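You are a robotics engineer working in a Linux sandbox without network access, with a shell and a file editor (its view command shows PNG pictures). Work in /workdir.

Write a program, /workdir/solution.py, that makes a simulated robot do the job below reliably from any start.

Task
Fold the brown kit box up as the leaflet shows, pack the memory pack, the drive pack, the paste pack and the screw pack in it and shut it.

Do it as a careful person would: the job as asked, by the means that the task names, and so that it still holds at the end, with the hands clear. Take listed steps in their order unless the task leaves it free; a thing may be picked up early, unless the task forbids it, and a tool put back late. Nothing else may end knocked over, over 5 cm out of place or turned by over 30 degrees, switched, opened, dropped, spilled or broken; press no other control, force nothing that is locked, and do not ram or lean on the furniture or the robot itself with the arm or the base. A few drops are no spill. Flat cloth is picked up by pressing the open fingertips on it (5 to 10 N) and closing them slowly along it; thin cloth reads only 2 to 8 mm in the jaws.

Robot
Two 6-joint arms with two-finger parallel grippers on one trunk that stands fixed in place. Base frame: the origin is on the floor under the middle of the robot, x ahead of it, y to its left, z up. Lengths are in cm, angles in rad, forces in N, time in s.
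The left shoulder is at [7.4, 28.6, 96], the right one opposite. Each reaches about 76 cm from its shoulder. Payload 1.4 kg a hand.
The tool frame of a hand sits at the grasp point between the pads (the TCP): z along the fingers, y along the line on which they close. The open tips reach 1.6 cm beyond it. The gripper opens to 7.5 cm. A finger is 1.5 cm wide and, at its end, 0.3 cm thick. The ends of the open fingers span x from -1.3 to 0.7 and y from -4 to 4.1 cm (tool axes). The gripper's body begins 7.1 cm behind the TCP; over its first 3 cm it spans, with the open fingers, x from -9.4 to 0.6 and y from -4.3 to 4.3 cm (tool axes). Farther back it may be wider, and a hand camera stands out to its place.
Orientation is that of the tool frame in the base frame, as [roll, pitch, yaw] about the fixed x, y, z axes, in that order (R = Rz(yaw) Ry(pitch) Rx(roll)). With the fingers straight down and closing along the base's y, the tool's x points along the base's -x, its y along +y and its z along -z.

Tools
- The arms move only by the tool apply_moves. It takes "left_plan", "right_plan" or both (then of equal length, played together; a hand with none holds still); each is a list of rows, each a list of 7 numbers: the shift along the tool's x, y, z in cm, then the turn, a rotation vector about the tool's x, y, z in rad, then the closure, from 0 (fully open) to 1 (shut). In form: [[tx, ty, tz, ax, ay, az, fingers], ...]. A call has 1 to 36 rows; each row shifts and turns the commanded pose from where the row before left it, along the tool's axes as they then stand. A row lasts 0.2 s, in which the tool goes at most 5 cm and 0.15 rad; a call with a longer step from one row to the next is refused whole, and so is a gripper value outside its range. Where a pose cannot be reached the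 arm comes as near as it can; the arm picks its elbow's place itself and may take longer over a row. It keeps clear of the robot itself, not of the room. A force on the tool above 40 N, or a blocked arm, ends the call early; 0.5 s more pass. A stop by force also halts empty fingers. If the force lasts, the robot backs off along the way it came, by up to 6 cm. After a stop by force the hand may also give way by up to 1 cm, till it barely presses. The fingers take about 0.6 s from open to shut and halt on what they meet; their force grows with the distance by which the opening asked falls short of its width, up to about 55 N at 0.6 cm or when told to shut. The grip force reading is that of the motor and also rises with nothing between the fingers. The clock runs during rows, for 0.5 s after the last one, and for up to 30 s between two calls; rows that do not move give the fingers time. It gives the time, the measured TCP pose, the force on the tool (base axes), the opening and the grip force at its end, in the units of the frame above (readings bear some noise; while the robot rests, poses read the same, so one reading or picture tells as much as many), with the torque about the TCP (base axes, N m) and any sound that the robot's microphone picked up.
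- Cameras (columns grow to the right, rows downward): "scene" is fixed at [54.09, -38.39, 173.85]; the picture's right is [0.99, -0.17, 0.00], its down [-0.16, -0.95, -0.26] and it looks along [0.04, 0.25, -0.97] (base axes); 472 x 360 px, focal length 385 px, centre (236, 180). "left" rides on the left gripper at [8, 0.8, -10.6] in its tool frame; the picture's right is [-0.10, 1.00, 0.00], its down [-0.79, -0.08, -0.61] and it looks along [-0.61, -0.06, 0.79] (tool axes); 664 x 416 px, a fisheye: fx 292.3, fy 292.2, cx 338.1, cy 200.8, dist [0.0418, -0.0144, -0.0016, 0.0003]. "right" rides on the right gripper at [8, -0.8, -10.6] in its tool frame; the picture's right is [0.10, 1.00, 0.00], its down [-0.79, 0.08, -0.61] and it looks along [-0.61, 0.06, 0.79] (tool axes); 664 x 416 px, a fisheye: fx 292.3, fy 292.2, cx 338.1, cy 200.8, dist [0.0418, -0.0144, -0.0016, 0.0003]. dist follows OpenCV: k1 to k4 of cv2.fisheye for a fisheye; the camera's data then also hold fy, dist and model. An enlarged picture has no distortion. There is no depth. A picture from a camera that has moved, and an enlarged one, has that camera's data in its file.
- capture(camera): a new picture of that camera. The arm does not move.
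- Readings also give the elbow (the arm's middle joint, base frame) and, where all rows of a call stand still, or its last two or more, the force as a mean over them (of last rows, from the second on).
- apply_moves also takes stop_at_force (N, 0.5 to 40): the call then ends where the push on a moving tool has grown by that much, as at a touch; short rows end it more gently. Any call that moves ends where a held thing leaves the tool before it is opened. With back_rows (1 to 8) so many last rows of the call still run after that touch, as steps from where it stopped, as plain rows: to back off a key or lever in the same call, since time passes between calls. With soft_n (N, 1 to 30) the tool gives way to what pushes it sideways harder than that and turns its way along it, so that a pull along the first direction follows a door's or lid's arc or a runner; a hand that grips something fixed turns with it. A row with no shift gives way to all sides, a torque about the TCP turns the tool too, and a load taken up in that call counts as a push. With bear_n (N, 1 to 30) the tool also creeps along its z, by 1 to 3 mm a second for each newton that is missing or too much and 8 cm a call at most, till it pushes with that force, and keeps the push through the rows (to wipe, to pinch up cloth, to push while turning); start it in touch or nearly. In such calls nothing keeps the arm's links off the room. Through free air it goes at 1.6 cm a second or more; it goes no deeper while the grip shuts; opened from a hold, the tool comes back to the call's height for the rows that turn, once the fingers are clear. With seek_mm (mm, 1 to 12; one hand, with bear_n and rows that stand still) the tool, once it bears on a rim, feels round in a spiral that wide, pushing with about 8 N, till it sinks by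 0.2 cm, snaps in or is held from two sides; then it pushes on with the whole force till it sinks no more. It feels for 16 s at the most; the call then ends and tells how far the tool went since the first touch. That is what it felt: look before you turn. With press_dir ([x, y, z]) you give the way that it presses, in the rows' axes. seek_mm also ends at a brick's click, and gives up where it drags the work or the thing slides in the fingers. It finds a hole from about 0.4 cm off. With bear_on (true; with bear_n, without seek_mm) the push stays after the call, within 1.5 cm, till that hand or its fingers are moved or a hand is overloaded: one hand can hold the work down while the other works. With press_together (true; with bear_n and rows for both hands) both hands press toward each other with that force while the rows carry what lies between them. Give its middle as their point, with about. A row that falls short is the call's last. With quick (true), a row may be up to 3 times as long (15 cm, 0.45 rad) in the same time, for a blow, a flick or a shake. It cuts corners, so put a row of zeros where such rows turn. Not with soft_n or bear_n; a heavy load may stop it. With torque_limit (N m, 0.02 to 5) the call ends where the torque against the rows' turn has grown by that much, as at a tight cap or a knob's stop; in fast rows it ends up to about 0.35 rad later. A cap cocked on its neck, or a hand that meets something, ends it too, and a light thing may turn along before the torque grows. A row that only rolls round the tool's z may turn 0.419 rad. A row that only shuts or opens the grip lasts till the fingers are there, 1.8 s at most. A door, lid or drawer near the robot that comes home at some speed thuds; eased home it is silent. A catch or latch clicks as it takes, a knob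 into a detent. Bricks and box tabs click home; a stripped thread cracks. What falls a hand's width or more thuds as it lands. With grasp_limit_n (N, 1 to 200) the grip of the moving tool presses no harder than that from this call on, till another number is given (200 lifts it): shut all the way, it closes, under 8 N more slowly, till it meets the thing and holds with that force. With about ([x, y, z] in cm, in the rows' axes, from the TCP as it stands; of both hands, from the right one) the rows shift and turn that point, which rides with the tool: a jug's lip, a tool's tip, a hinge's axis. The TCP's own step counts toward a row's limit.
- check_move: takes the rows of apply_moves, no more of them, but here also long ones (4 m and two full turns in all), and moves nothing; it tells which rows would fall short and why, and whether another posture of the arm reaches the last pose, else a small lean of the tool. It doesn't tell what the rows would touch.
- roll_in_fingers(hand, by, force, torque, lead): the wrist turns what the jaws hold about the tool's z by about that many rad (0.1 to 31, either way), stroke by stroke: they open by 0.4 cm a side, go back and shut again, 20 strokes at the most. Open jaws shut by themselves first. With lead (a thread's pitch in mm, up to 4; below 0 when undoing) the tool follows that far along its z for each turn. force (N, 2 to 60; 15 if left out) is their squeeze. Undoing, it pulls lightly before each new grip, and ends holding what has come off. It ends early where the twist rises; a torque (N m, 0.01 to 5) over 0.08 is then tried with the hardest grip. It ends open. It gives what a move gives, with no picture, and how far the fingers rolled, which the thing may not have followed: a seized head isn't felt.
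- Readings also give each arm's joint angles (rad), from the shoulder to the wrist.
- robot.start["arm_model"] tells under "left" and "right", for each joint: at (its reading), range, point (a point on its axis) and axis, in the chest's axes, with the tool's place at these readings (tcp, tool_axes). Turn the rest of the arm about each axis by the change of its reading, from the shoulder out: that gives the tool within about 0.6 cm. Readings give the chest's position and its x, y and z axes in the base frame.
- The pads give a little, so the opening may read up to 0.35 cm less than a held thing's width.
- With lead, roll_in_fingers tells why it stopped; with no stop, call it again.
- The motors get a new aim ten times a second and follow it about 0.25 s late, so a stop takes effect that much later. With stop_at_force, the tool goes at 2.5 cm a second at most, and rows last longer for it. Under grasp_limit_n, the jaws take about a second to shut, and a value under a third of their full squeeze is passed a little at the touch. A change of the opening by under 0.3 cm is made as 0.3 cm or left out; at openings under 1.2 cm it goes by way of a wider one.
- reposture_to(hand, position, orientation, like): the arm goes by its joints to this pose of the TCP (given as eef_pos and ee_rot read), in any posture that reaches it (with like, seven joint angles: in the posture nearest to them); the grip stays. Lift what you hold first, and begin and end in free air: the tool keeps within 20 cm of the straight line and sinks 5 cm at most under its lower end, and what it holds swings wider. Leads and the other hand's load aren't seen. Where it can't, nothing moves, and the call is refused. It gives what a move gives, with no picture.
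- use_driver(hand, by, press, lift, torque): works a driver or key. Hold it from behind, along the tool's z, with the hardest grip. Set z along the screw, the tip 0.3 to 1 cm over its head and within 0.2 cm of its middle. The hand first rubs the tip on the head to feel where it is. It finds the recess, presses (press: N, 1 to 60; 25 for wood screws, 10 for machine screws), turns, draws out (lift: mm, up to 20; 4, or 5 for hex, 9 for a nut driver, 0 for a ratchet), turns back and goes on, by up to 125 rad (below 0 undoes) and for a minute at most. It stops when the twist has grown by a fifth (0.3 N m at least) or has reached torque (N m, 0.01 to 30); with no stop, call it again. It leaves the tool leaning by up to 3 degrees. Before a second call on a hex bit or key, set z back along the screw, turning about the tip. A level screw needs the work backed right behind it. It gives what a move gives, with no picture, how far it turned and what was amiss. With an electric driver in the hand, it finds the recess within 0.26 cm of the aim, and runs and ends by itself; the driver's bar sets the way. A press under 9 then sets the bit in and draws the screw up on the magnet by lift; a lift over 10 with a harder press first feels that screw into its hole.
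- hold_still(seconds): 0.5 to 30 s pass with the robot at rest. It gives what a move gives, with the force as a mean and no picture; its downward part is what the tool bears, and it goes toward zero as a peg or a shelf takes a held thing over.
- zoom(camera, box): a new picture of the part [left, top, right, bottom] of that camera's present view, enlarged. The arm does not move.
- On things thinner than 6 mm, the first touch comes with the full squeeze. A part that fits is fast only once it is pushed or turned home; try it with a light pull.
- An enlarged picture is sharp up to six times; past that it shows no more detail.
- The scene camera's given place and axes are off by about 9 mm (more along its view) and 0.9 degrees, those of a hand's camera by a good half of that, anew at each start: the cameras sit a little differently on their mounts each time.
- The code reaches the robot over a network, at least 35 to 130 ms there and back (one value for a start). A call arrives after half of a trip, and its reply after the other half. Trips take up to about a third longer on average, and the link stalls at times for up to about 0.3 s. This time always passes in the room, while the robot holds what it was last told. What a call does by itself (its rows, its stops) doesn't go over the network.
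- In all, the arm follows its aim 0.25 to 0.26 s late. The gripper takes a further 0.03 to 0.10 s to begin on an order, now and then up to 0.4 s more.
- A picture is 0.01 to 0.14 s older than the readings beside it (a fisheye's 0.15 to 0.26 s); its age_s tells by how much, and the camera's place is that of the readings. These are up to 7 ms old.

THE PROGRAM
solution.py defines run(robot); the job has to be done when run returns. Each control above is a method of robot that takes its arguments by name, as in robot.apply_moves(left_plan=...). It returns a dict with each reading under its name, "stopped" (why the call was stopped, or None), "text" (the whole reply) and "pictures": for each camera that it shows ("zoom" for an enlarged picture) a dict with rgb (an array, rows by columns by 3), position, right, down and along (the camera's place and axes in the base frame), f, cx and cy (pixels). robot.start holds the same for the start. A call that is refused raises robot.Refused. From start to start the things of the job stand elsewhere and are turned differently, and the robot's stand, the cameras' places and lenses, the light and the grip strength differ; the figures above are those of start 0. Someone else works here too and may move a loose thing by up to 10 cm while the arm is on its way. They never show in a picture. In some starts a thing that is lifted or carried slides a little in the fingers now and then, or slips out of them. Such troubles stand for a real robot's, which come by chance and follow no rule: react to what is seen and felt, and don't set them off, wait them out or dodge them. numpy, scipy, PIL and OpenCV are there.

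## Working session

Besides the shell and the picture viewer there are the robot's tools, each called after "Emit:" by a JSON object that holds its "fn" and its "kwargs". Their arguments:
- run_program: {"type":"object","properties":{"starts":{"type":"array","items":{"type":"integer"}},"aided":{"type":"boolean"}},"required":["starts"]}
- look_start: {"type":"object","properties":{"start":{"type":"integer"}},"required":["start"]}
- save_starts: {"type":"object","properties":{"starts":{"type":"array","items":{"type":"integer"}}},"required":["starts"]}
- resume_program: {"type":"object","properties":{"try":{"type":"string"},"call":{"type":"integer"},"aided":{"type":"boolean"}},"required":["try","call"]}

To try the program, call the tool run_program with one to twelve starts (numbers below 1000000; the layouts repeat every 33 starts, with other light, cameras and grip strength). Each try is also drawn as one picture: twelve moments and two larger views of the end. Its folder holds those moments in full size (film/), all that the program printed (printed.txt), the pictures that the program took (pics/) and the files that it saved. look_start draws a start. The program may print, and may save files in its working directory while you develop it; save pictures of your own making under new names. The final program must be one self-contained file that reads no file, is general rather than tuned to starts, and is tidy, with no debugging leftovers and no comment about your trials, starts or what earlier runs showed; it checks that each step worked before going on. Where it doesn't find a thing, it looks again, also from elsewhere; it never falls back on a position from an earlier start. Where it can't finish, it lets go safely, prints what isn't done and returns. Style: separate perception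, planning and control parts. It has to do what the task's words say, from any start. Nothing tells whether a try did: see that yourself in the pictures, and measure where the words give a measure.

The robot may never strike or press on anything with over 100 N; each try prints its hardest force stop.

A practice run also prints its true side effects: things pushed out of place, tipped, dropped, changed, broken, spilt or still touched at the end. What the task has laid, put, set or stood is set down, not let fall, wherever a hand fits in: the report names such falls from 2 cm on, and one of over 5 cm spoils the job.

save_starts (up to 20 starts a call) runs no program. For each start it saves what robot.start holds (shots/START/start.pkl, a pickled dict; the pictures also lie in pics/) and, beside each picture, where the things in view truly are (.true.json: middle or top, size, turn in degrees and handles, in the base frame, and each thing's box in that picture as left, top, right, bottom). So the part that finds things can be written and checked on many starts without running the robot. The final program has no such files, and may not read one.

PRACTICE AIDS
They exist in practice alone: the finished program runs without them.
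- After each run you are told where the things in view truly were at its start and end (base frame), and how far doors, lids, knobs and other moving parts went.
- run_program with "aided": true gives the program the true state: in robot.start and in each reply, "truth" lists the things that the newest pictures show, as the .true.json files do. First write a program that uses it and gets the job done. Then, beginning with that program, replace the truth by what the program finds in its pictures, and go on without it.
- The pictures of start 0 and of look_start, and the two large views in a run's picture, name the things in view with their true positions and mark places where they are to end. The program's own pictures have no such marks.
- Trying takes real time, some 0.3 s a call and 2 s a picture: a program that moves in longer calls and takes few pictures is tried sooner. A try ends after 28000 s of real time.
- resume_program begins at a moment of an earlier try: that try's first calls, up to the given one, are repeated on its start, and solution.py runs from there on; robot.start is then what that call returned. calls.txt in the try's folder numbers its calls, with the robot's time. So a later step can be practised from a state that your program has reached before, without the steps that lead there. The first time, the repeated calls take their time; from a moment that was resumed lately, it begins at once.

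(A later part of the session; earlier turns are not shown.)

```bash
cd /workdir; cat src/50* src/55*
```

```text
# ======================================================================== control: the arms

class Stuck(Exception):
    """A step could not be carried out."""


class Arm(ArmModel):
    """One arm: where it is, and what it was last told."""

    def __init__(self, side):
        super().__init__(side)
        self.moving = np.zeros(6)
        self.bias = np.array([0, -0.003, 0, 0, 0, 0])
        self.q = self.width = self.aim = self.goal = self.load = None

    def read(self, reply):
        self.q = np.array(reply[self.side + "_joint angles"])[[0, 1, 3, 4, 5, 6]]
        self.width = reply[self.side + "_grip_width"]

    @property
    def rest(self):
        return self.q - PLAY * self.moving

    @property
    def pose(self):
        return self.pose_at(self.rest)

    @property
    def miss(self):
        """How far the working point of the hand is from where it was sent."""
        return spot(self.pose, self.goal.at) - spot(self.goal.pose, self.goal.at)

    def felt(self):
        """The force that the hand exerts, from how far the joints trail their aims."""
        trail = inverse(self.side, self.aim)[0] - self.q - self.bias - self.moving * FRICTION
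        spread = np.array([0.002, 0.004, 0.004, 0.004, 0.003, 0.003])
        model = levers(self.side, self.q, self.goal.at) / (STIFFNESS * spread)[:, None]
        return np.linalg.lstsq(model, trail / spread, rcond=None)[0]

    def aims_for(self, stops, counts, by_joints):
        """Aims and openings that lead through the stops, allowing for friction and the wanted forces."""
        last = self.goal
        x = self.joints_for(last.pose) if np.any(last.force) else self.rest
        aims, run = [], np.zeros(6)
        for stop, count in zip(stops, counts):
            q0, q1 = self.joints_for(last.pose), self.joints_for(stop.pose)
            for s in np.arange(1, count + 1) / count:
                q = q0 + s * (q1 - q0) if by_joints else self.joints_for(blend(last.pose, stop.pose, s))
                mix = Way(None, *(np.add(a, s * np.subtract(b, a)) for a, b in zip(last[1:], stop[1:])))
                step = q - x
                moves = np.abs(step) > 0.001
                run = np.where(moves, np.where(np.sign(step) == self.moving, run, 0) + np.abs(step), run)
                self.moving = np.where(moves, np.sign(step), self.moving)
                x = np.where(moves, q, x)
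                aim = x + lead(self.side, q, mix) + self.bias + self.moving * (FRICTION + PLAY)
                aims.append((forward(self.side, np.clip(aim, Q_LOW + 0.003, Q_HIGH - 0.003)), mix.width))
            last = stop
        self.goal = last
        return aims, x, run

    def rows_to(self, T, width, parts):
        start, rows = self.aim, []
        for share in np.arange(1, parts + 1) / parts:
            now = blend(start, T, share)
            D, self.aim = inv(self.aim) @ now, now
            rows.append([*D[:3, 3].tolist(), *turn_vec(D[:3, :3]).tolist(), float(np.clip(1 - width / OPEN, 0, 1))])
        return rows


class Rig:
    """Both arms, moved along ways given in true base coordinates."""

    def __init__(self, robot):
        self.robot = robot
        self.arms = {side: Arm(side) for side in SIDES}
        self.heard = ""
        self.read(robot.start)
        for arm in self.arms.values():
            arm.aim, arm.goal = forward(arm.side, arm.q), Way(arm.pose)

    def __getitem__(self, side):
        return self.arms[side]

    def read(self, reply):
        for arm in self.arms.values():
            arm.read(reply)
        self.heard += " ".join(re.findall(r"heard: (.*)", reply.get("text", "")))
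        return reply

    def recalibrated(self):
        for arm in self.arms.values():
            arm.goal = arm.goal._replace(pose=arm.pose)

    def follow(self, ways, step=1.0, turn_step=0.07, by_joints=False, free=False, **options):
        """Moves the hands through their lists of stops together. Tells whether they got through."""
        counts = []
        for i in range(len(next(iter(ways.values())))):
            count = 1
            for side, stops in ways.items():
                last = stops[i - 1] if i else self[side].goal
                far, angle = gap(last.pose, stops[i].pose)
                count = max(count, far / step, angle / turn_step, norm(stops[i].force - last.force) / 4)
            counts.append(int(np.ceil(count * (1.4 if by_joints else 1))))
        plans = {side: self[side].aims_for(stops, counts, by_joints) for side, stops in ways.items()}
        if not self.send({side: plan[0] for side, plan in plans.items()}, **options):
            return False
        if free:
            for side, (_, q, run) in plans.items():
                arm = self[side]
                if np.abs(q - arm.rest).max() > 0.03:
                    self.anchor(side)
                    return False
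                arm.bias = arm.bias + np.where(run > 0.008, 0.3 * np.clip(q - arm.rest, -0.01, 0.01), 0)
        return True

    def move(self, side, *stops, **options):
        return self.follow({side: list(stops)}, **options)

    def send(self, aims, **options):
        """Plays the aims as rows. Tells whether the hands got to the last one."""
        count, done = len(next(iter(aims.values()))), 0
        while done < count:
            rows, sources = {side: [] for side in aims}, []
            for i in range(done, count):
                gaps = [gap(self[side].aim, aims[side][i][0]) for side in aims]
                parts = int(np.ceil(max(max(far / 4.8, angle / 0.14, 0.001) for far, angle in gaps)))
                if sources and len(sources) + parts > 36:
                    break
                sources += [i] * parts
                for side in aims:
                    rows[side] += self[side].rows_to(*aims[side][i], parts)
            reply = self.read(self.robot.apply_moves(**{side + "_plan": rows[side] for side in rows}, **options))
            done = sources[-1] + 1
            if reply["stopped"] or "out of reach" in reply["text"]:
                goals = {side: self[side].goal for side in aims}
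                for side in SIDES:
                    if side in aims:
                        self.anchor(side)
                    elif reply["stopped"]:
                        self.command(side, self[side].aim)
                lost = re.search(r"row (\d+).*left the tool", reply["text"])
                if not lost or any(self[side].load is not None for side in aims):
                    return False
                done = min(sources[int(lost[1]) - 1] + 1, count - 1 + (len(sources) == 1))
                for side in aims:
                    self[side].goal = goals[side]
        return True

    def command(self, side, T):
        """Tells the arm its pose anew; a stop may have changed it."""
        arm = self[side]
        try:
            self.read(self.robot.reposture_to(
                hand=side, position=T[:3, 3].tolist(), like=np.insert(inverse(side, T)[0], 2, 0).tolist(),
                orientation=Rotation.from_matrix(T[:3, :3]).as_euler("xyz").tolist()))
            arm.aim = T
        except self.robot.Refused:
            arm.aim = forward(side, arm.q)

    def anchor(self, side):
        """Lets the arm rest where it is."""
        arm = self[side]
        self.command(side, forward(side, np.clip(arm.q + arm.bias, Q_LOW + 0.003, Q_HIGH - 0.003)))
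        arm.goal = Way(arm.pose, arm.goal.width, at=arm.goal.at)

    def push_through(self, side, stops, most=6.0, **options):
        """Follows the stops one by one, adding up to `most` newtons where the fingertip strays from them."""
        arm, extra = self[side], np.zeros(3)
        for stop in stops:
            for _ in range(3):
                if not self.move(side, stop._replace(force=stop.force + extra), **options):
                    return False
                lever = levers(side, arm.q, stop.at)
                give = 100 * lever.T @ (lever / STIFFNESS[:, None]) + 0.12 * np.eye(3)
                extra = extra - 0.9 * np.linalg.solve(give, arm.miss)
                spent = norm(extra) > most
                extra *= min(1, most / norm(extra))
                if norm(arm.miss) < 0.5 or spent:
                    break
            trace("~", arm)
        return True

    def settle(self, side, within=0.15):
        arm = self[side]
        for _ in range(3):
            if norm(arm.miss) > within:
                self.move(side, arm.goal, free=True)

    def grip(self, side, width, **options):
        arm = self[side]
        arm.goal = arm.goal._replace(width=width)
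        return self.send({side: [(arm.aim, width)]}, **options)

    def travel(self, room, side, way):
        """Takes the hand through free air to a stop. Tells whether there was a way."""
        arm = self[side]
        for _ in range(3):
            route = find_route(arm, self[OTHER[side]], room, arm.joints_for(arm.goal.pose), arm.joints_for(way.pose),
                               max(arm.width, way.width))
            if route is None:
                return False
            stops = [way._replace(pose=arm.pose_at(q)) for q in route[:-1]] + [way]
            if self.move(side, *stops, by_joints=True, free=True, step=4.5, turn_step=0.13):
                return True
        return False

    def park(self, room, side):
        way = park_way(side, self[side].goal.width)
        return gap(self[side].pose, way.pose)[0] < 3 or self.travel(room, side, way)


# ======================================================================== control: carrying out strokes

PACE = {"near": 0.7, "touch": 0.5, "load": 0.6, "prise": 1.0, "under": 1.1, "press": 0.8, "drag": 1.2, "over": 0.9, "down": 0.6,
        "home": 0.5, "away": 1.5, "roll": 1.0, "in": 0.6}


def bring(rig, room, ways):
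    """Takes the hands through free air to their stops, parking a hand that is in the way. Tells whether they got there."""
    for order, parked in ((list(ways), []), (list(ways), [OTHER[side] for side in ways][:1]), (list(ways)[::-1], SIDES)):
        for side in parked:
            rig.park(room, side)
        if all(rig.travel(room, side, ways[side]) for side in order):
            return True
    trace("NO WAY", rig[next(iter(ways))])
    return False


def press(rig, side, stops):
    rig.settle(side, 0.25)
    if not rig.move(side, *stops[1:], step=0.8):
        rig.move(side, stops[-1]._replace(force=0.7 * stops[-1].force), step=0.8)
    trace("hold", rig[side])


def let_up(rig, side, stops):
    rig.move(side, *stops[-2::-1], step=0.8)


def carry_out(rig, room, plan, dwell, in_place):
    """Does a planned step, if the box is still in place when the first hand gets there. Tells whether it was."""
    side, helper = plan.side, OTHER[plan.side]
    arm, first = rig[side], next(iter(plan.parts.values()))[0]
    angles, scoops = room.angles, "under" in plan.parts
    early = plan.tip or (not scoops and plan.hold)
    ways = {helper: plan.hold[0], side: first} if plan.hold else {side: first}
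    if not plan.hold:
        rig.park(room, helper)
    elif plan.tip or (early and "tipped" in plan.pressed):
        rig.park(room, side)
        ways = {helper: early[0]}
    if not (bring(rig, room, ways) and in_place(next(iter(ways)))):
        return False
    if early:
        press(rig, helper, early)
        room.angles = tipped(angles) if plan.tip else plan.pressed
    through = gap(arm.goal.pose, first.pose)[0] < 0.1 or rig.travel(room, side, first)
    room.angles = angles
    holding = early
    if through:
        rig.settle(side)
        offset = np.zeros(3)
        for name, part in plan.parts.items():
            through &= name != "in" or arm.miss[2] < 0.6
            if through or name in ("open", "away"):
                if name == "in":
                    let_up(rig, helper, holding)
                    holding = None
                if name in ("grip", "open"):
                    rig.grip(side, part[0].width)
                elif name in ("over", "in"):
                    through = rig.push_through(side, part, step=PACE[name])
                else:
                    through &= rig.move(side, *[shifted(way, offset) for way in part], step=PACE[name])
                if name == "touch":
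                    offset[2] += np.clip(arm.miss[2], -0.6, 0.6)
                if name == "load":
                    offset[:2] += np.clip(arm.miss[:2], -1, 1)
                if name in ("over", "roll") and dwell:
                    rig.read(rig.robot.hold_still(seconds=dwell))
                trace(name, arm)
                if name == "under":
                    if plan.tip:
                        let_up(rig, helper, plan.tip)
                        through &= rig.travel(room, helper, plan.hold[0])
                        trace("rests", arm)
                    holding = through and plan.hold
                    if holding:
                        press(rig, helper, plan.hold)
    if holding:
        let_up(rig, helper, holding)
    trace("through" if through else "NOT THROUGH", arm)
    return True


def act(rig, room, hands, in_place):
    """Takes one hand or both through their named lists of stops together, if the work is still in place."""
    for side in SIDES:
        if side not in hands:
            rig.park(room, side)
    if not (bring(rig, room, {side: parts["near"][0] for side, parts in hands.items()}) and in_place(next(iter(hands)))):
        return False
    through = True
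    for name in next(iter(hands.values())):
        if name in ("grip", "open"):
            for side, parts in hands.items():
                rig.grip(side, parts[name][0].width)
        elif through or name == "away":
            through &= rig.follow({side: parts[name] for side, parts in hands.items()}, step=PACE[name])
    trace("through" if through else "NOT THROUGH", rig[next(iter(hands))])
    return True


PACK_SQUEEZE = 10


def holds(arm, name):
    return abs(arm.width - PACKS[name][1]) < 0.8


def pick_up(rig, side, name, at, grip):
    """Takes the pack that lies at this pose and lifts it. Tells whether the jaws hold it."""
    arm, way = rig[side], placed(at, grip._replace(width=grip.width + 1.0))
    if not rig.move(side, shifted(way, 1.6 * UP), way, step=PACE["near"], free=True):
        let_go(rig, side, way.width, 2)
        return False
    rig.settle(side)
    rig.grip(side, 0.0, grasp_limit_n=PACK_SQUEEZE)
    if holds(arm, name):
        arm.load = apply(inv(grip.pose), block_points(PACKS[name], 2.5) * [1, 1, -1])
        rig.move(side, shifted(arm.goal, PICK_HEIGHT * UP), step=PACE["near"])
    trace("picked %.2f" % arm.width, arm)
    return holds(arm, name)


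def set_down(rig, side, at, grip):
    """Lowers the held pack to this pose till it bears, and lets go."""
    way = placed(at, grip._replace(width=0.0))
    rig.move(side, shifted(way, 2.3 * UP), step=PACE["near"], free=True)
    rig.settle(side)
    rig.move(side, way, way._replace(force=-2 * UP), step=PACE["touch"])
    trace("set %.2f" % rig[side].width, rig[side])
    let_go(rig, side, grip.width, CARRY_HEIGHT)


def let_go(rig, side, width, rise):
    arm = rig[side]
    arm.load = None
    rig.grip(side, width, grasp_limit_n=200)
    rig.move(side, shifted(unloaded(arm.goal), rise * UP), step=PACE["near"])
```

```bash
cd /workdir; cat src/57* src/60* src/70*; cat x/t1.py x/spy.py x/sum.py x/tr.py x/st.py x/ed.py
```

```text
# ======================================================================== control: looking

class Eyes:
    """Takes the pictures and keeps the room's model up to date."""

    def __init__(self, rig, room):
        self.rig, self.room = rig, room
        self.scene, self.fixes, self.looks, self.alarmed = None, [], 0, False

    def capture(self, *cameras):
        robot = self.rig.robot
        self.rig.read(robot.hold_still(seconds=0.5))
        return [View(robot.capture(camera=camera)["pictures"][camera], self.rig.arms.get(camera)) for camera in cameras]

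    def close_up(self, centre, half):
        """An enlarged picture of the scene camera around a point."""
        (column, row), (height, width) = self.scene.project(centre), self.scene.warm.shape
        rows = min(half * self.scene.lens["f"] / norm(centre - self.scene.eye), height / 2)
        size = np.array([rows * width / height, rows])
        middle = np.clip([column, row], size, [width, height] - size)
        view = View(self.rig.robot.zoom(camera="scene", box=[*(middle - size).tolist(), *(middle + size).tolist()])["pictures"]["zoom"])
        view.pose = self.scene.pose
        return view

    def view(self, points, variant=0):
        """Takes the hands to where they see these points, and their pictures from there."""
        ways = paired_viewpoints(self.rig, self.room, points, variant)
        bring(self.rig, self.room, {side: way for side, way in ways.items() if self.rig[side].load is None})
        return self.capture(*SIDES)

    def find_blank(self):
        """Finds the flat blank and a first measure of the arms' errors; gives the pictures."""
        rig, room = self.rig, self.room
        first = [View(picture, rig.arms.get(name)) for name, picture in rig.robot.start.get("pictures", {}).items()]
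        for attempt in range(3):
            for side in SIDES:
                rig.park(room, side)
            views = self.capture("scene")
            if attempt or len(first) < 3:
                first = self.view(pose([32 + 8 * attempt, 10, TABLE])[None, :3, 3] + card_points(FLAT), attempt)
            views += [view for view in first if view.arm]
            box = locate(views, Sighting(pose([40, 10, TABLE]), FLAT), rad(np.arange(0, 360, 5)), 45).box
            fixes = [(view, *fix) for view in views for fix in [resect(view, box, (1.5, 0.05))] if fix]
            if fixes:
                self.fixes = [fix for fix in fixes if fix[0].arm]
                room.box = adjust(self.fixes, rig, box)
                return views
        raise Stuck("the box was not found")

    def chart(self, views):
        """Finds the packs and their tray, and maps what else stands on the table."""
        room, self.scene = self.room, views[0]
        fix = resect(self.scene, room.box, (0.9, 0.016))
        if fix:
            self.scene.pose = room.box @ fix[0]
        rough = [find_pack(views[:3], name, pose([50, -10, TABLE + TRAY_FLOOR + 0.9]), 45) for name in ("paste", "memory")]
        rough = [T[:3, 3] for T in rough if T is not None]
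        if not rough:
            raise Stuck("the packs were not found")
        close = [self.close_up(np.mean(rough, 0), 19)] + views[1:]
        packs = {name: find_pack(close, name, pose(np.mean(rough, 0)), 19) for name in PACKS}
        room.packs = {name: T for name, T in packs.items() if T is not None}
        room.tray = tray_under(room.packs)
        room.table, room.taken, room.fixed = map_table(views, room.box, room.tray)
        room.take_stock()

    def survey(self):
        """Measures the arms' errors on the flat blank, and maps the table."""
        rig, room = self.rig, self.room
        views = self.find_blank()
        self.chart(views)
        for side in SIDES:
            rig.park(room, OTHER[side])
            for way in varied_viewpoints(rig[side], room, 8):
                if rig.travel(room, side, way):
                    view, = self.capture(side)
                    fix = resect(view, room.box, (1.5, 0.05))
                    if fix:
                        views.append(view)
                        self.fixes.append((view, *fix))
                        room.box = adjust(self.fixes, rig, room.box)
                        rig.recalibrated()
        self.chart(views)
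        return views

    def follow_box(self, *guesses):
        """Looks at the box, from elsewhere too if need be, and takes over its pose and folds."""
        room, views = self.room, []
        room.box, room.angles = guesses[0]
        room.maybe = [guess.angles for guess in guesses[1:]]
        for variant in range(4):
            views += self.view(apply(room.box, card_points(room.angles)), self.looks % 5 * bool(variant) + variant)
            score, found = track(views, guesses)
            trace_look(views, guesses, found, score)
            if score > 0.24:
                break
        else:
            raise Stuck("the box was lost from sight")
        self.looks += 1
        (room.box, room.angles), room.maybe = found, []

    def box_in_place(self, views):
        """Whether the pictures show the box where it was last seen. The answer is no only once in a row."""
        known = Sighting(self.room.box, self.room.angles)
        found = fit(views, known, (20, 12, 6, 4), 1, 2, CALIBRATED)[0]
        score, count = panel_scores(views, found).sum(1)
        trace_check(views, known, found, score, count)
        self.alarmed = not self.alarmed and (remoteness(found.box, known.box) > 1.2 or score < 0.1 * count - 3)
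        return not self.alarmed

    def tray_in_place(self, views):
        seen = find_tray(views, self.room.tray)
        self.alarmed = not self.alarmed and seen is not None and remoteness(seen, self.room.tray) > 1.5
        return not self.alarmed

    def follow_tray(self, guess):
        """Looks for the tray near this pose and for the packs that are not in the box. Tells how far off it stood."""
        room, views = self.room, []
        room.packs.update({name: guess @ inv(room.tray) @ room.packs[name] for name in room.on_tray()})
        room.tray = guess
        room.take_stock()
        for variant in range(3):
            views += self.view(apply(guess, TRAY_RIM), variant) + [self.close_up(guess[:3, 3], 26)]
            tray = find_tray(views, guess)
            if tray is not None:
                break
        else:
            raise Stuck("the tray was lost from sight")
        riding, room.tray = room.on_tray(), tray
        for name in list(room.packs):
            self.follow_pack(name, tray @ inv(guess) @ room.packs[name] if name in riding else room.packs[name], views)
        room.take_stock()
        trace_packs(views)

    def follow_pack(self, name, guess, views=()):
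        """Finds a pack near this pose or anywhere else, and notes whether it is in the box."""
        room, views = self.room, list(views)
        seen = find_pack(views, name, guess, 2.5)
        for variant in range(4):
            if seen is None:
                around = guess if variant < 2 else pose([42, -5 + 15 * (variant - 2), TABLE + 1])
                views += self.view(apply(around, block_points(np.array([14, 14, 1]), 3)), variant)
                views.append(self.close_up(around[:3, 3], 25))
                seen = find_pack(views, name, guess, 14 + 12 * variant)
        if seen is None:
            raise Stuck(f"the {name} pack was lost from sight")
        room.packs.pop(name, None)
        room.packed.pop(name, None)
        if (np.abs(spot(inv(room.box), seen[:3, 3])[:2]) < [8.5, 5.5]).all():
            room.packed[name] = inv(room.box) @ seen
            room.packed[name][2, 3] = CARD + PACKS[name][2] / 2
        else:
            room.packs[name] = seen
            seen[2, 3] = TABLE + PACKS[name][2] / 2 + TRAY_FLOOR * (name in room.on_tray())


# ======================================================================== the job

EASY_CARRY = 4.0


class Job:
    def __init__(self, robot):
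        self.rig, self.room = Rig(robot), Room()
        self.eyes = Eyes(self.rig, self.room)
        self.tries, self.tried, self.tray_home = Counter(), defaultdict(list), None

    @property
    def sighting(self):
        return Sighting(self.room.box, self.room.angles)

    def box_in_place(self, side):
        return self.eyes.box_in_place(self.eyes.capture(side))

    def count(self, title, most=6):
        self.tries[title] += 1
        if self.tries[title] > most:
            raise Stuck("could not " + title)

    def move_box(self, target):
        """Takes the box toward the target. Tells whether there was a way."""
        before, found = self.sighting, move_plan(self.rig, self.room, target)
        if found:
            trace_move(target, *found)
            moved = act(self.rig, self.room, found[1], self.box_in_place)
            self.eyes.follow_box(*[before._replace(box=found[0])] * moved, before)
        return bool(found)

    def find_place(self, rater, usual, good):
        """Moves the box to a pose at which a step costs less, if it costs too much here.

        The rater makes a function that gives the cost at any pose of the box as it is folded now.
        """
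        room, visited, target = self.room, [], None
        cost = rater()(room.box)
        for count in range(9 * (cost > good)):
            if target is None:
                least, target = find_station(room, rater(), usual, good, visited)
                visited.append(target)
            if target is None or cost < least + 0.4 + 0.15 * count:
                return
            if not self.move_box(target) or remoteness(room.box, target) < 1.5:
                target = None
            cost = rater()(room.box)
            if target is None and (np.isfinite(cost) or len(visited) > 3):
                return

    def attempt(self, tasks):
        """Does the task that suits the box's pose best, in another way than before, and looks at the outcome."""
        rig, room = self.rig, self.room

        def step(task):
            return task.step(room).shunning(self.tried[task.title])

        task = min(tasks, key=lambda task: step(task).cost_at(rig, room.box)) if tasks[1:] else tasks[0]
        self.count(task.title)
        self.find_place(lambda: partial(step(task).cost_at, rig), task.station, task.good + 0.3 * len(self.tried[task.title]))
        plan, before = step(task).plan(rig, room.box), self.sighting
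        trace_task(task, plan)
        if not plan and tray_footing(room, room.tray, task.station) < 2:
            self.slide_tray(lambda: places_aside(room, task.station))
        done = bool(plan) and carry_out(rig, room, plan, task.dwell, self.box_in_place)
        if plan:
            self.tried[task.title].append(inv(room.box) @ next(iter(plan.parts.values()))[0].pose)
        self.eyes.follow_box(*[before._replace(angles={**before.angles, **task.result})] * done, before)

    def work_off(self, planner):
        for tasks in iter(lambda: planner(self.room.angles, self.tries), []):
            self.attempt(tasks)

    def fold(self):
        while self.room.angles["front"] < 75:
            self.rig.heard = ""
            self.attempt(wall_tasks(self.room.angles, self.tries))
        self.room.angles.update(TUCKED)
        while self.rig.heard.count("click") < 2 and self.tries[SEAT_TASK.title] < 2:
            self.attempt([SEAT_TASK])
        self.work_off(cover_tasks)

    def slide_tray(self, targets):
        """Slides the tray to the first of these poses that a hand can take it to. Tells whether there was one."""
        rig, room, eyes = self.rig, self.room, self.eyes
        room.take_stock(skip=["tray", *room.on_tray()])
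        target, hands = next(((T, hands) for T in targets() for hands in [tray_plan(rig, room, T)] if hands), (None, None))
        room.take_stock()
        if hands:
            trace_tray(target, hands)
            if self.tray_home is None:
                self.tray_home = room.tray
            moved = act(rig, room, hands, lambda side: eyes.tray_in_place(eyes.capture(side)))
            eyes.follow_tray(target if moved else room.tray)
        return bool(hands)

    def plan_carry(self, name):
        """Plans a pack's way into the box; the tray or else the box is brought nearer if it has none."""
        rig, room = self.rig, self.room

        def plan(box):
            room.take_stock(skip=[name])
            carry = Packing(rig, room, name, self.tried[name]).plan(box)
            room.take_stock()
            return carry

        if plan(room.box).cost > EASY_CARRY and name in room.on_tray() and self.tries["slide the tray"] < 4:
            self.tries["slide the tray"] += 1
            self.slide_tray(lambda: places_at_hand(rig, room))
        if name in room.packs:
            self.find_place(lambda: lambda box: plan(box).cost, room.box, EASY_CARRY)
        return plan(room.box)

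    def stow(self, name):
        """One try at laying a pack in its berth; ends with a look at where the pack is."""
        rig, room, eyes = self.rig, self.room, self.eyes
        _, side, grip, target = carry = self.plan_carry(name)
        trace_carry(name, carry)
        if side is None:
            return eyes.follow_tray(room.tray)
        rig.park(room, OTHER[side])
        known = room.pack_pose(name)
        if not bring(rig, room, {side: hovering(room, name, grip)}):
            return self.tried[name].append(grip.pose)
        source = find_pack(eyes.capture(side), name, known, 2)
        trace_pack("near", name, source, known)
        if source is None and not self.tries["pack the " + name] % 2:
            source = known
        if source is None or gap(source, known)[1] > 0.25:
            eyes.follow_pack(name, known)
            return eyes.follow_tray(room.tray)
        room.take_stock(skip=[name])
        self.tried[name].append(grip.pose)
        guess = self.deliver(name, source, carry) if pick_up(rig, side, name, source, grip) else source
        if rig[side].goal.width == 0:
            let_go(rig, side, grip.width + 1, 2)
        eyes.follow_pack(name, guess, eyes.capture(side))
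        trace_pack("laid", name, room.pack_pose(name), guess)
        room.take_stock()

    def deliver(self, name, source, carry):
        """Takes a held pack to its berth, or back if there is no way. Gives the pose at which to look for it."""
        rig, room, eyes = self.rig, self.room, self.eyes
        _, side, grip, target = carry
        for _ in range(2):
            goal = room.box @ target
            arrived = rig.travel(room, side, shifted(placed(goal, grip._replace(width=0.0)), CARRY_HEIGHT * UP))
            views = eyes.capture(side)
            if not (arrived and holds(rig[side], name)) or eyes.box_in_place(views):
                break
            eyes.follow_box(self.sighting)
        if holds(rig[side], name):
            meant = rig[side].pose @ inv(grip.pose)
            seen = find_pack(views, name, meant, 3)
            trace_pack("held", name, seen, meant)
            slid = 0 if seen is None else (inv(meant) @ seen)[0, 3]
< truncated lines 316-343 >
... self.find_place(lambda: hindrance, LID_STATION, 0)
            self.slide_tray(lambda: [blend(room.tray, home, share) for share in (1, 0.9, 0.7, 0.5)])

    def shut(self):
        self.work_off(shut_tasks)

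    def stand_back(self):
        """Sets down what a hand still holds, and takes the hands out of the way."""
        rig, room = self.rig, self.room
        for side in SIDES:
            arm = rig[side]
            if arm.load is not None:
                height = apply(arm.pose, arm.load)[:, 2].min() - TABLE - TRAY_FLOOR
                rig.move(side, shifted(arm.goal, -height * UP), step=PACE["touch"])
            if arm.goal.width == 0 and arm.width > 0.15:
                let_go(rig, side, arm.width + 1, CARRY_HEIGHT)
        for side in 2 * SIDES:
            rig.park(room, side)

    def do(self):
        """Goes through the job's stages as far as it can, and says which are left undone."""
        stages = {"find the things": self.eyes.survey, "fold the box": self.fold, "pack it": self.pack,
                  "put the tray back": self.return_tray, "shut the box": self.shut}
        troubles = (Stuck, self.rig.robot.Refused, ValueError, np.linalg.LinAlgError)
        for number, stage in enumerate(stages.values()):
            try:
                stage()
            except troubles as trouble:
                trace_trouble()
                print(f"Stopped: {trouble}. Not done: {', '.join(list(stages)[number:])}.")
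                for tidy in (self.stand_back, self.return_tray):
                    with suppress(*troubles):
                        tidy()
                break
        else:
            print("The box is folded, packed and shut.")
        with suppress(*troubles):
            self.stand_back()


def run(robot):
    Job(robot).do()
def run(robot):
    spy,job=begin(robot,assist=False)
    def f():
        job.do(); log('END',f't={spy.t:.0f} real={time.time()-spy.t0:.0f}')
    guarded(f)

import pickle,time
np.set_printoptions(precision=2,suppress=True,linewidth=170)
TRUE_NAME={'front':'front wall','top':'wall top','inner':'inner wall','back':'back wall','lid':'lid','flap':'lid flap','sideL':'left side','sideR':'right side','earL':'left front ear','earR':'right front ear','heelL':'left back ear','heelR':'right back ear','wingL':'left lid wing','wingR':'right lid wing'}
class Spy:
    def __init__(s,robot):
        s.r=robot; s.start=robot.start; s.Refused=robot.Refused; s.truth={}; s.t=0; s.n=0; s.focus=(); s.take(robot.start)
    def take(s,r):
        s.t=r.get('t',s.t); s.last=r
        for t in r.get('truth',[]) or []: s.truth[t['name'].replace('brown kit box ','')]=t
    def __getattr__(s,name):
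        def call(**kw):
            try: r=getattr(s.r,name)(**kw)
            except s.Refused as e: log('  . REFUSED',name,str(e)[:100]); raise
            old=s.truth.get('brown kit box'); s.take(r); s.n+=1; new=s.truth.get('brown kit box')
            if old and (norm(np.subtract(old['centre'],new['centre'])[:2])>1 or abs(old['yaw']-new['yaw'])>4): log('  JUMP',s.n,name,[k for k in kw][:2],old['centre'],old['yaw'],'->',new['centre'],new['yaw'])
            if name in('apply_moves','reposture_to','hold_still'):
                odd=[l for l in r['text'].split('\n') if l and not l.startswith(('t:','left_','right_','chest','left joints','right joints','stops so far'))]
                if odd: log('  !!',s.t,s.n,str(odd)[2:150].replace('the commanded pose is now the measured one','').replace('out of reach, approached as far as the arm can','OOR'))
                if 'other arm' in r['text']:
                    with open('armarm.txt','a') as f: print(repr((s.n,r['left_joint angles'],r['right_joint angles'],r['left_grip_width'],r['right_grip_width'],odd)),file=f)
            return r
        return call
    def box(s):
        b=s.truth['brown kit box']; return pose([*b['centre'][:2],74],rz(np.radians(b['yaw'])))
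    def angles(s):
        a={n:s.truth[TRUE_NAME[n]]['now'] if TRUE_NAME[n] in s.truth else 0. for n in HINGES}
        seen=[t['name'][14:] for t in s.last.get('truth',[]) or []]
        if 'lid' in seen and 'back wall' not in seen and not s.truth['brown kit box']['tilt']:
            p=spot(inv(s.box()),s.truth['lid']['pivot']); a['back']=np.degrees(np.arctan2(p[2]-.14,p[1]-6.16))
        return a
    def say(s,*names):
        b=s.truth['brown kit box']
        return f"[{b['centre'][0]},{b['centre'][1]},{b['yaw']:.0f}"+(f" TILT{b['tilt']}" if b['tilt'] else '')+'] '+' '.join(f"{k}={v:.0f}" for k,v in s.angles().items() if abs(v)>1.5 and (not names or k in names))
def scene_at(spy,p,half):
    if not hasattr(scene_at,'c'): scene_at.c=spy.start.get('pictures',{}).get('scene') or spy.capture(camera='scene')['pictures']['scene']
    c=scene_at.c; d=np.asarray(p)-c['position'];z=d@c['along'];u=c['cx']+c['f']*(d@c['right'])/z;v=c['cy']+c['f']*(d@c['down'])/z;h=half*c['f']/z
    return spy.zoom(camera='scene',box=[float(x) for x in(max(0,u-h*1.3),max(0,v-h),min(472,u+h*1.3),min(360,v+h))])
CAL={0: {'left': [0.007, -0.0118, 0.0042, 0.0602, -0.0042, -0.015, 1.7726, 0.3076, -0.4436, -0.207, 0.0277, -0.025, -0.0017, 0.0004, 0.0021], 'right': [-0.0158, -0.0143, 0.007, 0.005, -0.0115, 0.0174, -0.0397, 0.2711, -0.1185, -0.4584, 0.2258, -0.3472, 0.0007, 0.0008, 0.0041]}, 9: {'left': [0.0002, -0.0171, 0.0109, -0.0198, 0.0222, -0.0137, 0.0078, -0.3492, 0.0386, 0.1447, 0.4, 0.1203, -0.0097, -0.0019, -0.0013], 'right': [0.0079, -0.0133, 0.0028, 0.0323, 0.0258, 0.0589, 1.1338, -0.2319, -0.2032, -0.1028, -0.0909, -0.7378, 0.0009, -0.009, -0.0026]}, 20: {'left': [0.0115, -0.0235, 0.0162, 0.057, 0.0467, 0.0521, 1.9381, -0.6013, -0.4282, -0.087, 0.1868, -0.0783, -0.0006, 0.003, 0.0005], 'right':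 [0.0055, -0.0124, -0.0031, 0.0374, 0.0492, 0.0161, 0.4564, 0.3793, -0.314, -0.8678, 0.1001, 0.8943, -0.0002, -0.0016, 0.0035]}}
SPY=[None]
def log(*a):
    with open('log.txt','a') as f: print(*a,file=f)
QUIET=["down","home",'hold','near','away','under','rests','touch','load','through','~','over','in','prise','grip','open','roll','drag']
fs=lambda v:','.join('%.1f'%x for x in v)
def xya(T): return np.r_[T[:2,3],np.degrees(heading(T))]
def trace(name,arm):
    s=SPY[0]; B=s.job.room.box[:3,:3].T
    log(('  . ' if name in QUIET else '  ')+f'{name} m {fs(B@arm.miss)} f {fs(B@arm.felt())}',s.say(*getattr(s,'focus',())) if s.truth else '')
def pack_views(views): return [({**v.lens,'rgb':cv2.imencode('.png',v.lens['rgb'])[1]},v.arm and v.arm.side,v.pose,v.arm and pivot(v)) for v in views]
def true_sighting():
    s=SPY[0]; return Sighting(s.gauge@s.box(),s.angles())
def trace_look(views,guesses,found,score):
    s=SPY[0]; t=None
    if s.truth:
        t=true_sighting(); d=xya(inv(t.box)@found.box)
        log(f' look{s.n} {score:.2f} d {fs(d)}',s.say(),'| ERR',' '.join(f'{k}{found.angles[k]-t.angles[k]:+.0f}' for k in HINGES if abs(found.angles[k]-t.angles[k])>3))
    else: log(f' look{s.n} {score:.2f} [{fs(xya(found.box))}]',' '.join(f'{k}={v:.0f}' for k,v in found.angles.items() if abs(v)>2))
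    pickle.dump((pack_views(views),[tuple(g) for g in guesses],tuple(found),t and tuple(t)),open(f'look_{s.n:04}.pkl','wb'))
def trace_check(views,known,found,score,count):
    s=SPY[0]; log(f'  . check{s.n} {score:.0f}/{count:.0f} d {fs(xya(inv(known.box)@found.box))}')
    pickle.dump((pack_views(views),[tuple(known)],tuple(found),s.truth and tuple(true_sighting())),open(f'check_{s.n:04}.pkl','wb'))
def trace_move(target,goal,hands):
    room=SPY[0].job.room
    log('move',fs(xya(target)),'via',fs(xya(goal)),'pinch' if 'grip' in list(hands.values())[0] else 'press',{k[0]:spot(inv(room.box)@v['drag'][0].pose,v['drag'][0].at)[:2].round().tolist() for k,v in hands.items()})
def trace_task(task,p):
    s=SPY[0]; room=s.job.room; s.focus=tuple(task.result)
    if not p: return log('TASK',task.title,'NO PLAN')
    h=p.hold and p.hold[-1]
    log('TASK',task.title,p.side,f'cost {p.cost:.1f} z',fs(room.box[:3,:3].T@list(p.parts.values())[0][0].pose[:3,2]),h and 'hold '+fs([*spot(inv(room.box)@h.pose,h.at)[:2],h.force[2]]),f't={s.t:.0f} real={time.time()-s.t0:.0f}')
def true_pack(name):
    s=SPY[0]; t=s.truth.get(name+' pack'); return t and s.gauge@pose(t['centre'],rz(rad(t['yaw'])))
def pdiff(A,B):
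    if A is None or B is None: return '-'
    D=inv(B)@A; return fs([*D[:3,3],np.degrees(wrap(2*heading(D))/2)])
def trace_packs(views):
    s=SPY[0]; r=s.job.room; t=s.truth.get('goods tray')
    log(f' tray{s.n}',fs(xya(r.tray)),t and (t['centre'],t['yaw']),' | '.join(k[0]+' '+pdiff(T,true_pack(k)) for k,T in r.packs.items()))
    pickle.dump((pack_views(views),r.tray,r.packs),open(f'tray_{s.n:04}.pkl','wb'))
def trace_pack(tag,name,T,guess=None):
    s=SPY[0]; t=true_pack(name); log(f'  {tag}{s.n}',name,'seen-true',pdiff(T,t),'true-guess',pdiff(t,guess),'seen-guess',pdiff(T,guess),'tilt',t is not None and s.truth[name+' pack']['tilt'])
def trace_tray(target,hands):
    r=SPY[0].job.room; log('TRAY',fs(xya(r.tray)),'->',fs(xya(target)),{k[0]:(spot(inv(r.tray)@v['drag'][0].pose,v['drag'][0].at)[:2].round().tolist(),fs(v['drag'][0].pose[:3,2])) for k,v in hands.items()})
def trace_carry(name,c):
    s=SPY[0]; log('CARRY',name,c.side,f'{c.cost:.1f}',c.side and (fs(spot(c.grip.pose,c.grip.at)),fs(c.grip.pose[:3,2])),f't={s.t:.0f} real={time.time()-s.t0:.0f}')
def save_state(tag=None):
    s=SPY[0]; j=s.job; tag=tag or s.n
    scene=j.eyes.scene and (j.eyes.scene.lens,j.eyes.scene.pose)
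    pickle.dump((s.n,{k:dict(a.__dict__,goal=tuple(a.goal)) for k,a in j.rig.arms.items()},s.truth,s.gauge,j.room.__dict__,scene,j.tries,(j.rig.heard,j.tray_home,dict(j.tried))),open(f'state_{tag}.pkl','wb')); log('# state',tag,'call',s.n)
def begin(robot,run=None,tag=None,assist=True):
    spy=Spy(robot); SPY[0]=spy; spy.t0=time.time(); spy.gauge=np.eye(4); job=spy.job=Job(spy)
    if run:
        spy.n,A,truth,spy.gauge,room,scene,job.tries,h=pickle.load(open(f'/workdir/runs/{run}/state_{tag}.pkl','rb'))
        job.rig.heard,job.tray_home=h[:2]; job.tried.update(h[2] if h[2:] else {})
        for k,d in A.items(): job.rig[k].__dict__.update(d,goal=Way(*d['goal']))
        spy.truth=truth; spy.take(spy.start); job.room.__dict__.update(room); job.eyes.scene=View(scene[0]); job.eyes.scene.pose=scene[1]
    survey,follow,attempt=job.eyes.survey,job.eyes.follow_box,job.attempt
    def survey2():
        views=survey()
        if spy.truth: spy.gauge=job.room.box@inv(spy.box())
        log('survey',len(views),'views; gauge',fs(xya(spy.gauge)),'box',fs(xya(job.room.box)),list(job.room.packs),f'real={time.time()-spy.t0:.0f}')
        pickle.dump(dict(room=job.room.__dict__,errors={k:job.rig[k].errors for k in SIDES},truth=spy.truth,views=pack_views(views)),open('survey.pkl','wb'))
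    def follow2(*g):
        try: follow(*g)
        except Stuck:
            if not(assist and spy.truth): raise
            log('  ASSIST lost'); job.room.maybe=[]
        if assist and spy.truth:
            t=true_sighting(); r=job.room
            if remoteness(t.box,r.box)>1.5: log('  ASSIST pose'); r.box=t.box
            bad={k:v for k,v in t.angles.items() if abs(v-r.angles[k])>8 and k in loose_folds(r.angles)}
            if bad: log('  ASSIST',list(bad)); r.angles={**r.angles,**bad}
    def attempt2(tasks):
        save_state(); attempt(tasks)
    stow=job.stow
    def stow2(name):
        save_state(); stow(name)
    job.stow=stow2
    job.eyes.survey,job.eyes.follow_box,job.attempt=survey2,follow2,attempt2
    return spy,job
def guarded(f):
    import traceback
    try: f()
    except Exception: log(traceback.format_exc()[-900:]); print('failed')

def trace_trouble():
    import traceback; log('TROUBLE',traceback.format_exc()[-700:])
import sys,re,glob
# sum.py RUN : one compact line per start: task->true result
for d in sorted(glob.glob('/workdir/runs/%s*'%sys.argv[1])):
    L=[l for l in open(d+'/log.txt') if not l.startswith(('  . ','# '))]; out=[]; cur=None
    for l in L:
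        w=l.split()
        if not w: continue
        if w[0]=='TASK':
            n=w[2] if w[1]=='fold' else {'lift':'lid','tuck':'tuck','crease':'back','shut':'SHUT','press':'lvl' if 'lid' in l[:22] else 'seat'}[w[1]]
            cur=n; out.append(n.replace('side','s').replace('heel','h').replace('ear','e').replace('wing','w')+('-NP' if 'NO PLAN' in l else ''))
        elif w[0].startswith('look') and cur:
            g=lambda k:(re.search(' '+k+r'=(-?\d+)',l) or [0,'0'])[1]
            out[-1]+='='+('/'.join(g(k) for k in('back','lid','flap')) if cur in('SHUT','lvl') else g('top')+'/'+g('inner') if cur in('tuck','seat') else g(cur)); cur=None
        elif w[0]=='move': out.append('m')
        elif w[0]=='TRAY': out.append('TRAY')
        elif w[0]=='CARRY': out.append(w[1][:2].upper()+('-NP' if w[2]=='None' else ''))
        elif w[0]=='JUMP': out.append('J')
        elif w[0]=='NO' : out.append('NOWAY')
        elif w[0]=='NOT': out.append('NT')
        elif w[0]=='!!' and 'heard' not in l: out.append('!'+('F' if 'force' in l else 'A' if 'other arm' in l else 'O' if 'OOR' in l else 'B' if 'block' in l else 'L' if 'left the tool' in l else '?')+w[2])
        elif w[0] in('TROUBLE','END'): out.append(l.strip()[:7 if w[0][0]=='T' else 24])
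    s=' '.join(out); s=re.sub(r'(J )+','J ',s); s=re.sub(r'(m J |m )+',lambda m:'m%d '%m[0].count('m'),s); s=re.sub(r'( J)','',s)
    print(d.split('start')[1]+':',s)
from draw import *
import sol
def load_look(f):
    V,G,found,t=pickle.load(open(f,'rb')); views=[]
    for lens,side,P,piv in V:
        v=View({**lens,'rgb':cv2.imdecode(lens['rgb'],1)}); v.pose=P; v.piv=piv; views.append(v)
    return views,[Sighting(*g) for g in G],Sighting(*found),t and Sighting(*t)
sol.pivot=lambda v:v.piv if getattr(v,'piv',None) is not None else v.eye
if __name__=='__main__':
    import cProfile,pstats
    def f():
        for p in sorted(glob.glob('/workdir/runs/064*/look_*.pkl'))[::4]:
            t0=time.time(); views,G,found,t=load_look(p); t1=time.time(); s,r=track(views,G); print(p[-8:-4],'%.1f %.1f'%(t1-t0,time.time()-t1),end=' | ')
    cProfile.run('f()','/tmp/pr'); pstats.Stats('/tmp/pr').sort_stats('cumtime').print_stats(12)
from draw import *
import sol
def load_state(f):
    n,A,truth,gauge,room,scene,tries,h=pickle.load(open(f,'rb'))
    class R(dict): pass
    rig=R()
    for k,d in A.items(): rig[k]=Arm(k); rig[k].__dict__.update(d,goal=Way(*d['goal']))
    r=Room(); r.__dict__.update(room)
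    return rig,r,truth
def sub(f,a,b,n=1):
    s=open(f).read(); assert s.count(a)>=1,(f,a); assert n==0 or s.count(a)==n,(f,a,s.count(a)); open(f,'w').write(s.replace(a,b))
def cut(f,a,b,new):
    s=open(f).read(); i=s.index(a); j=s.index(b,i) if b else len(s); open(f,'w').write(s[:i]+new+s[j:])
G,M,P,PL,V,S,MV,PK,T,C,SK,L,J=['/workdir/src/%s.py'%n for n in ('10_geometry','20_models','30_perception','40_planning','42_viewing','45_strokes','47_moving','48_packing','49_tasks','50_control','55_skills','57_looking','60_job')]
```

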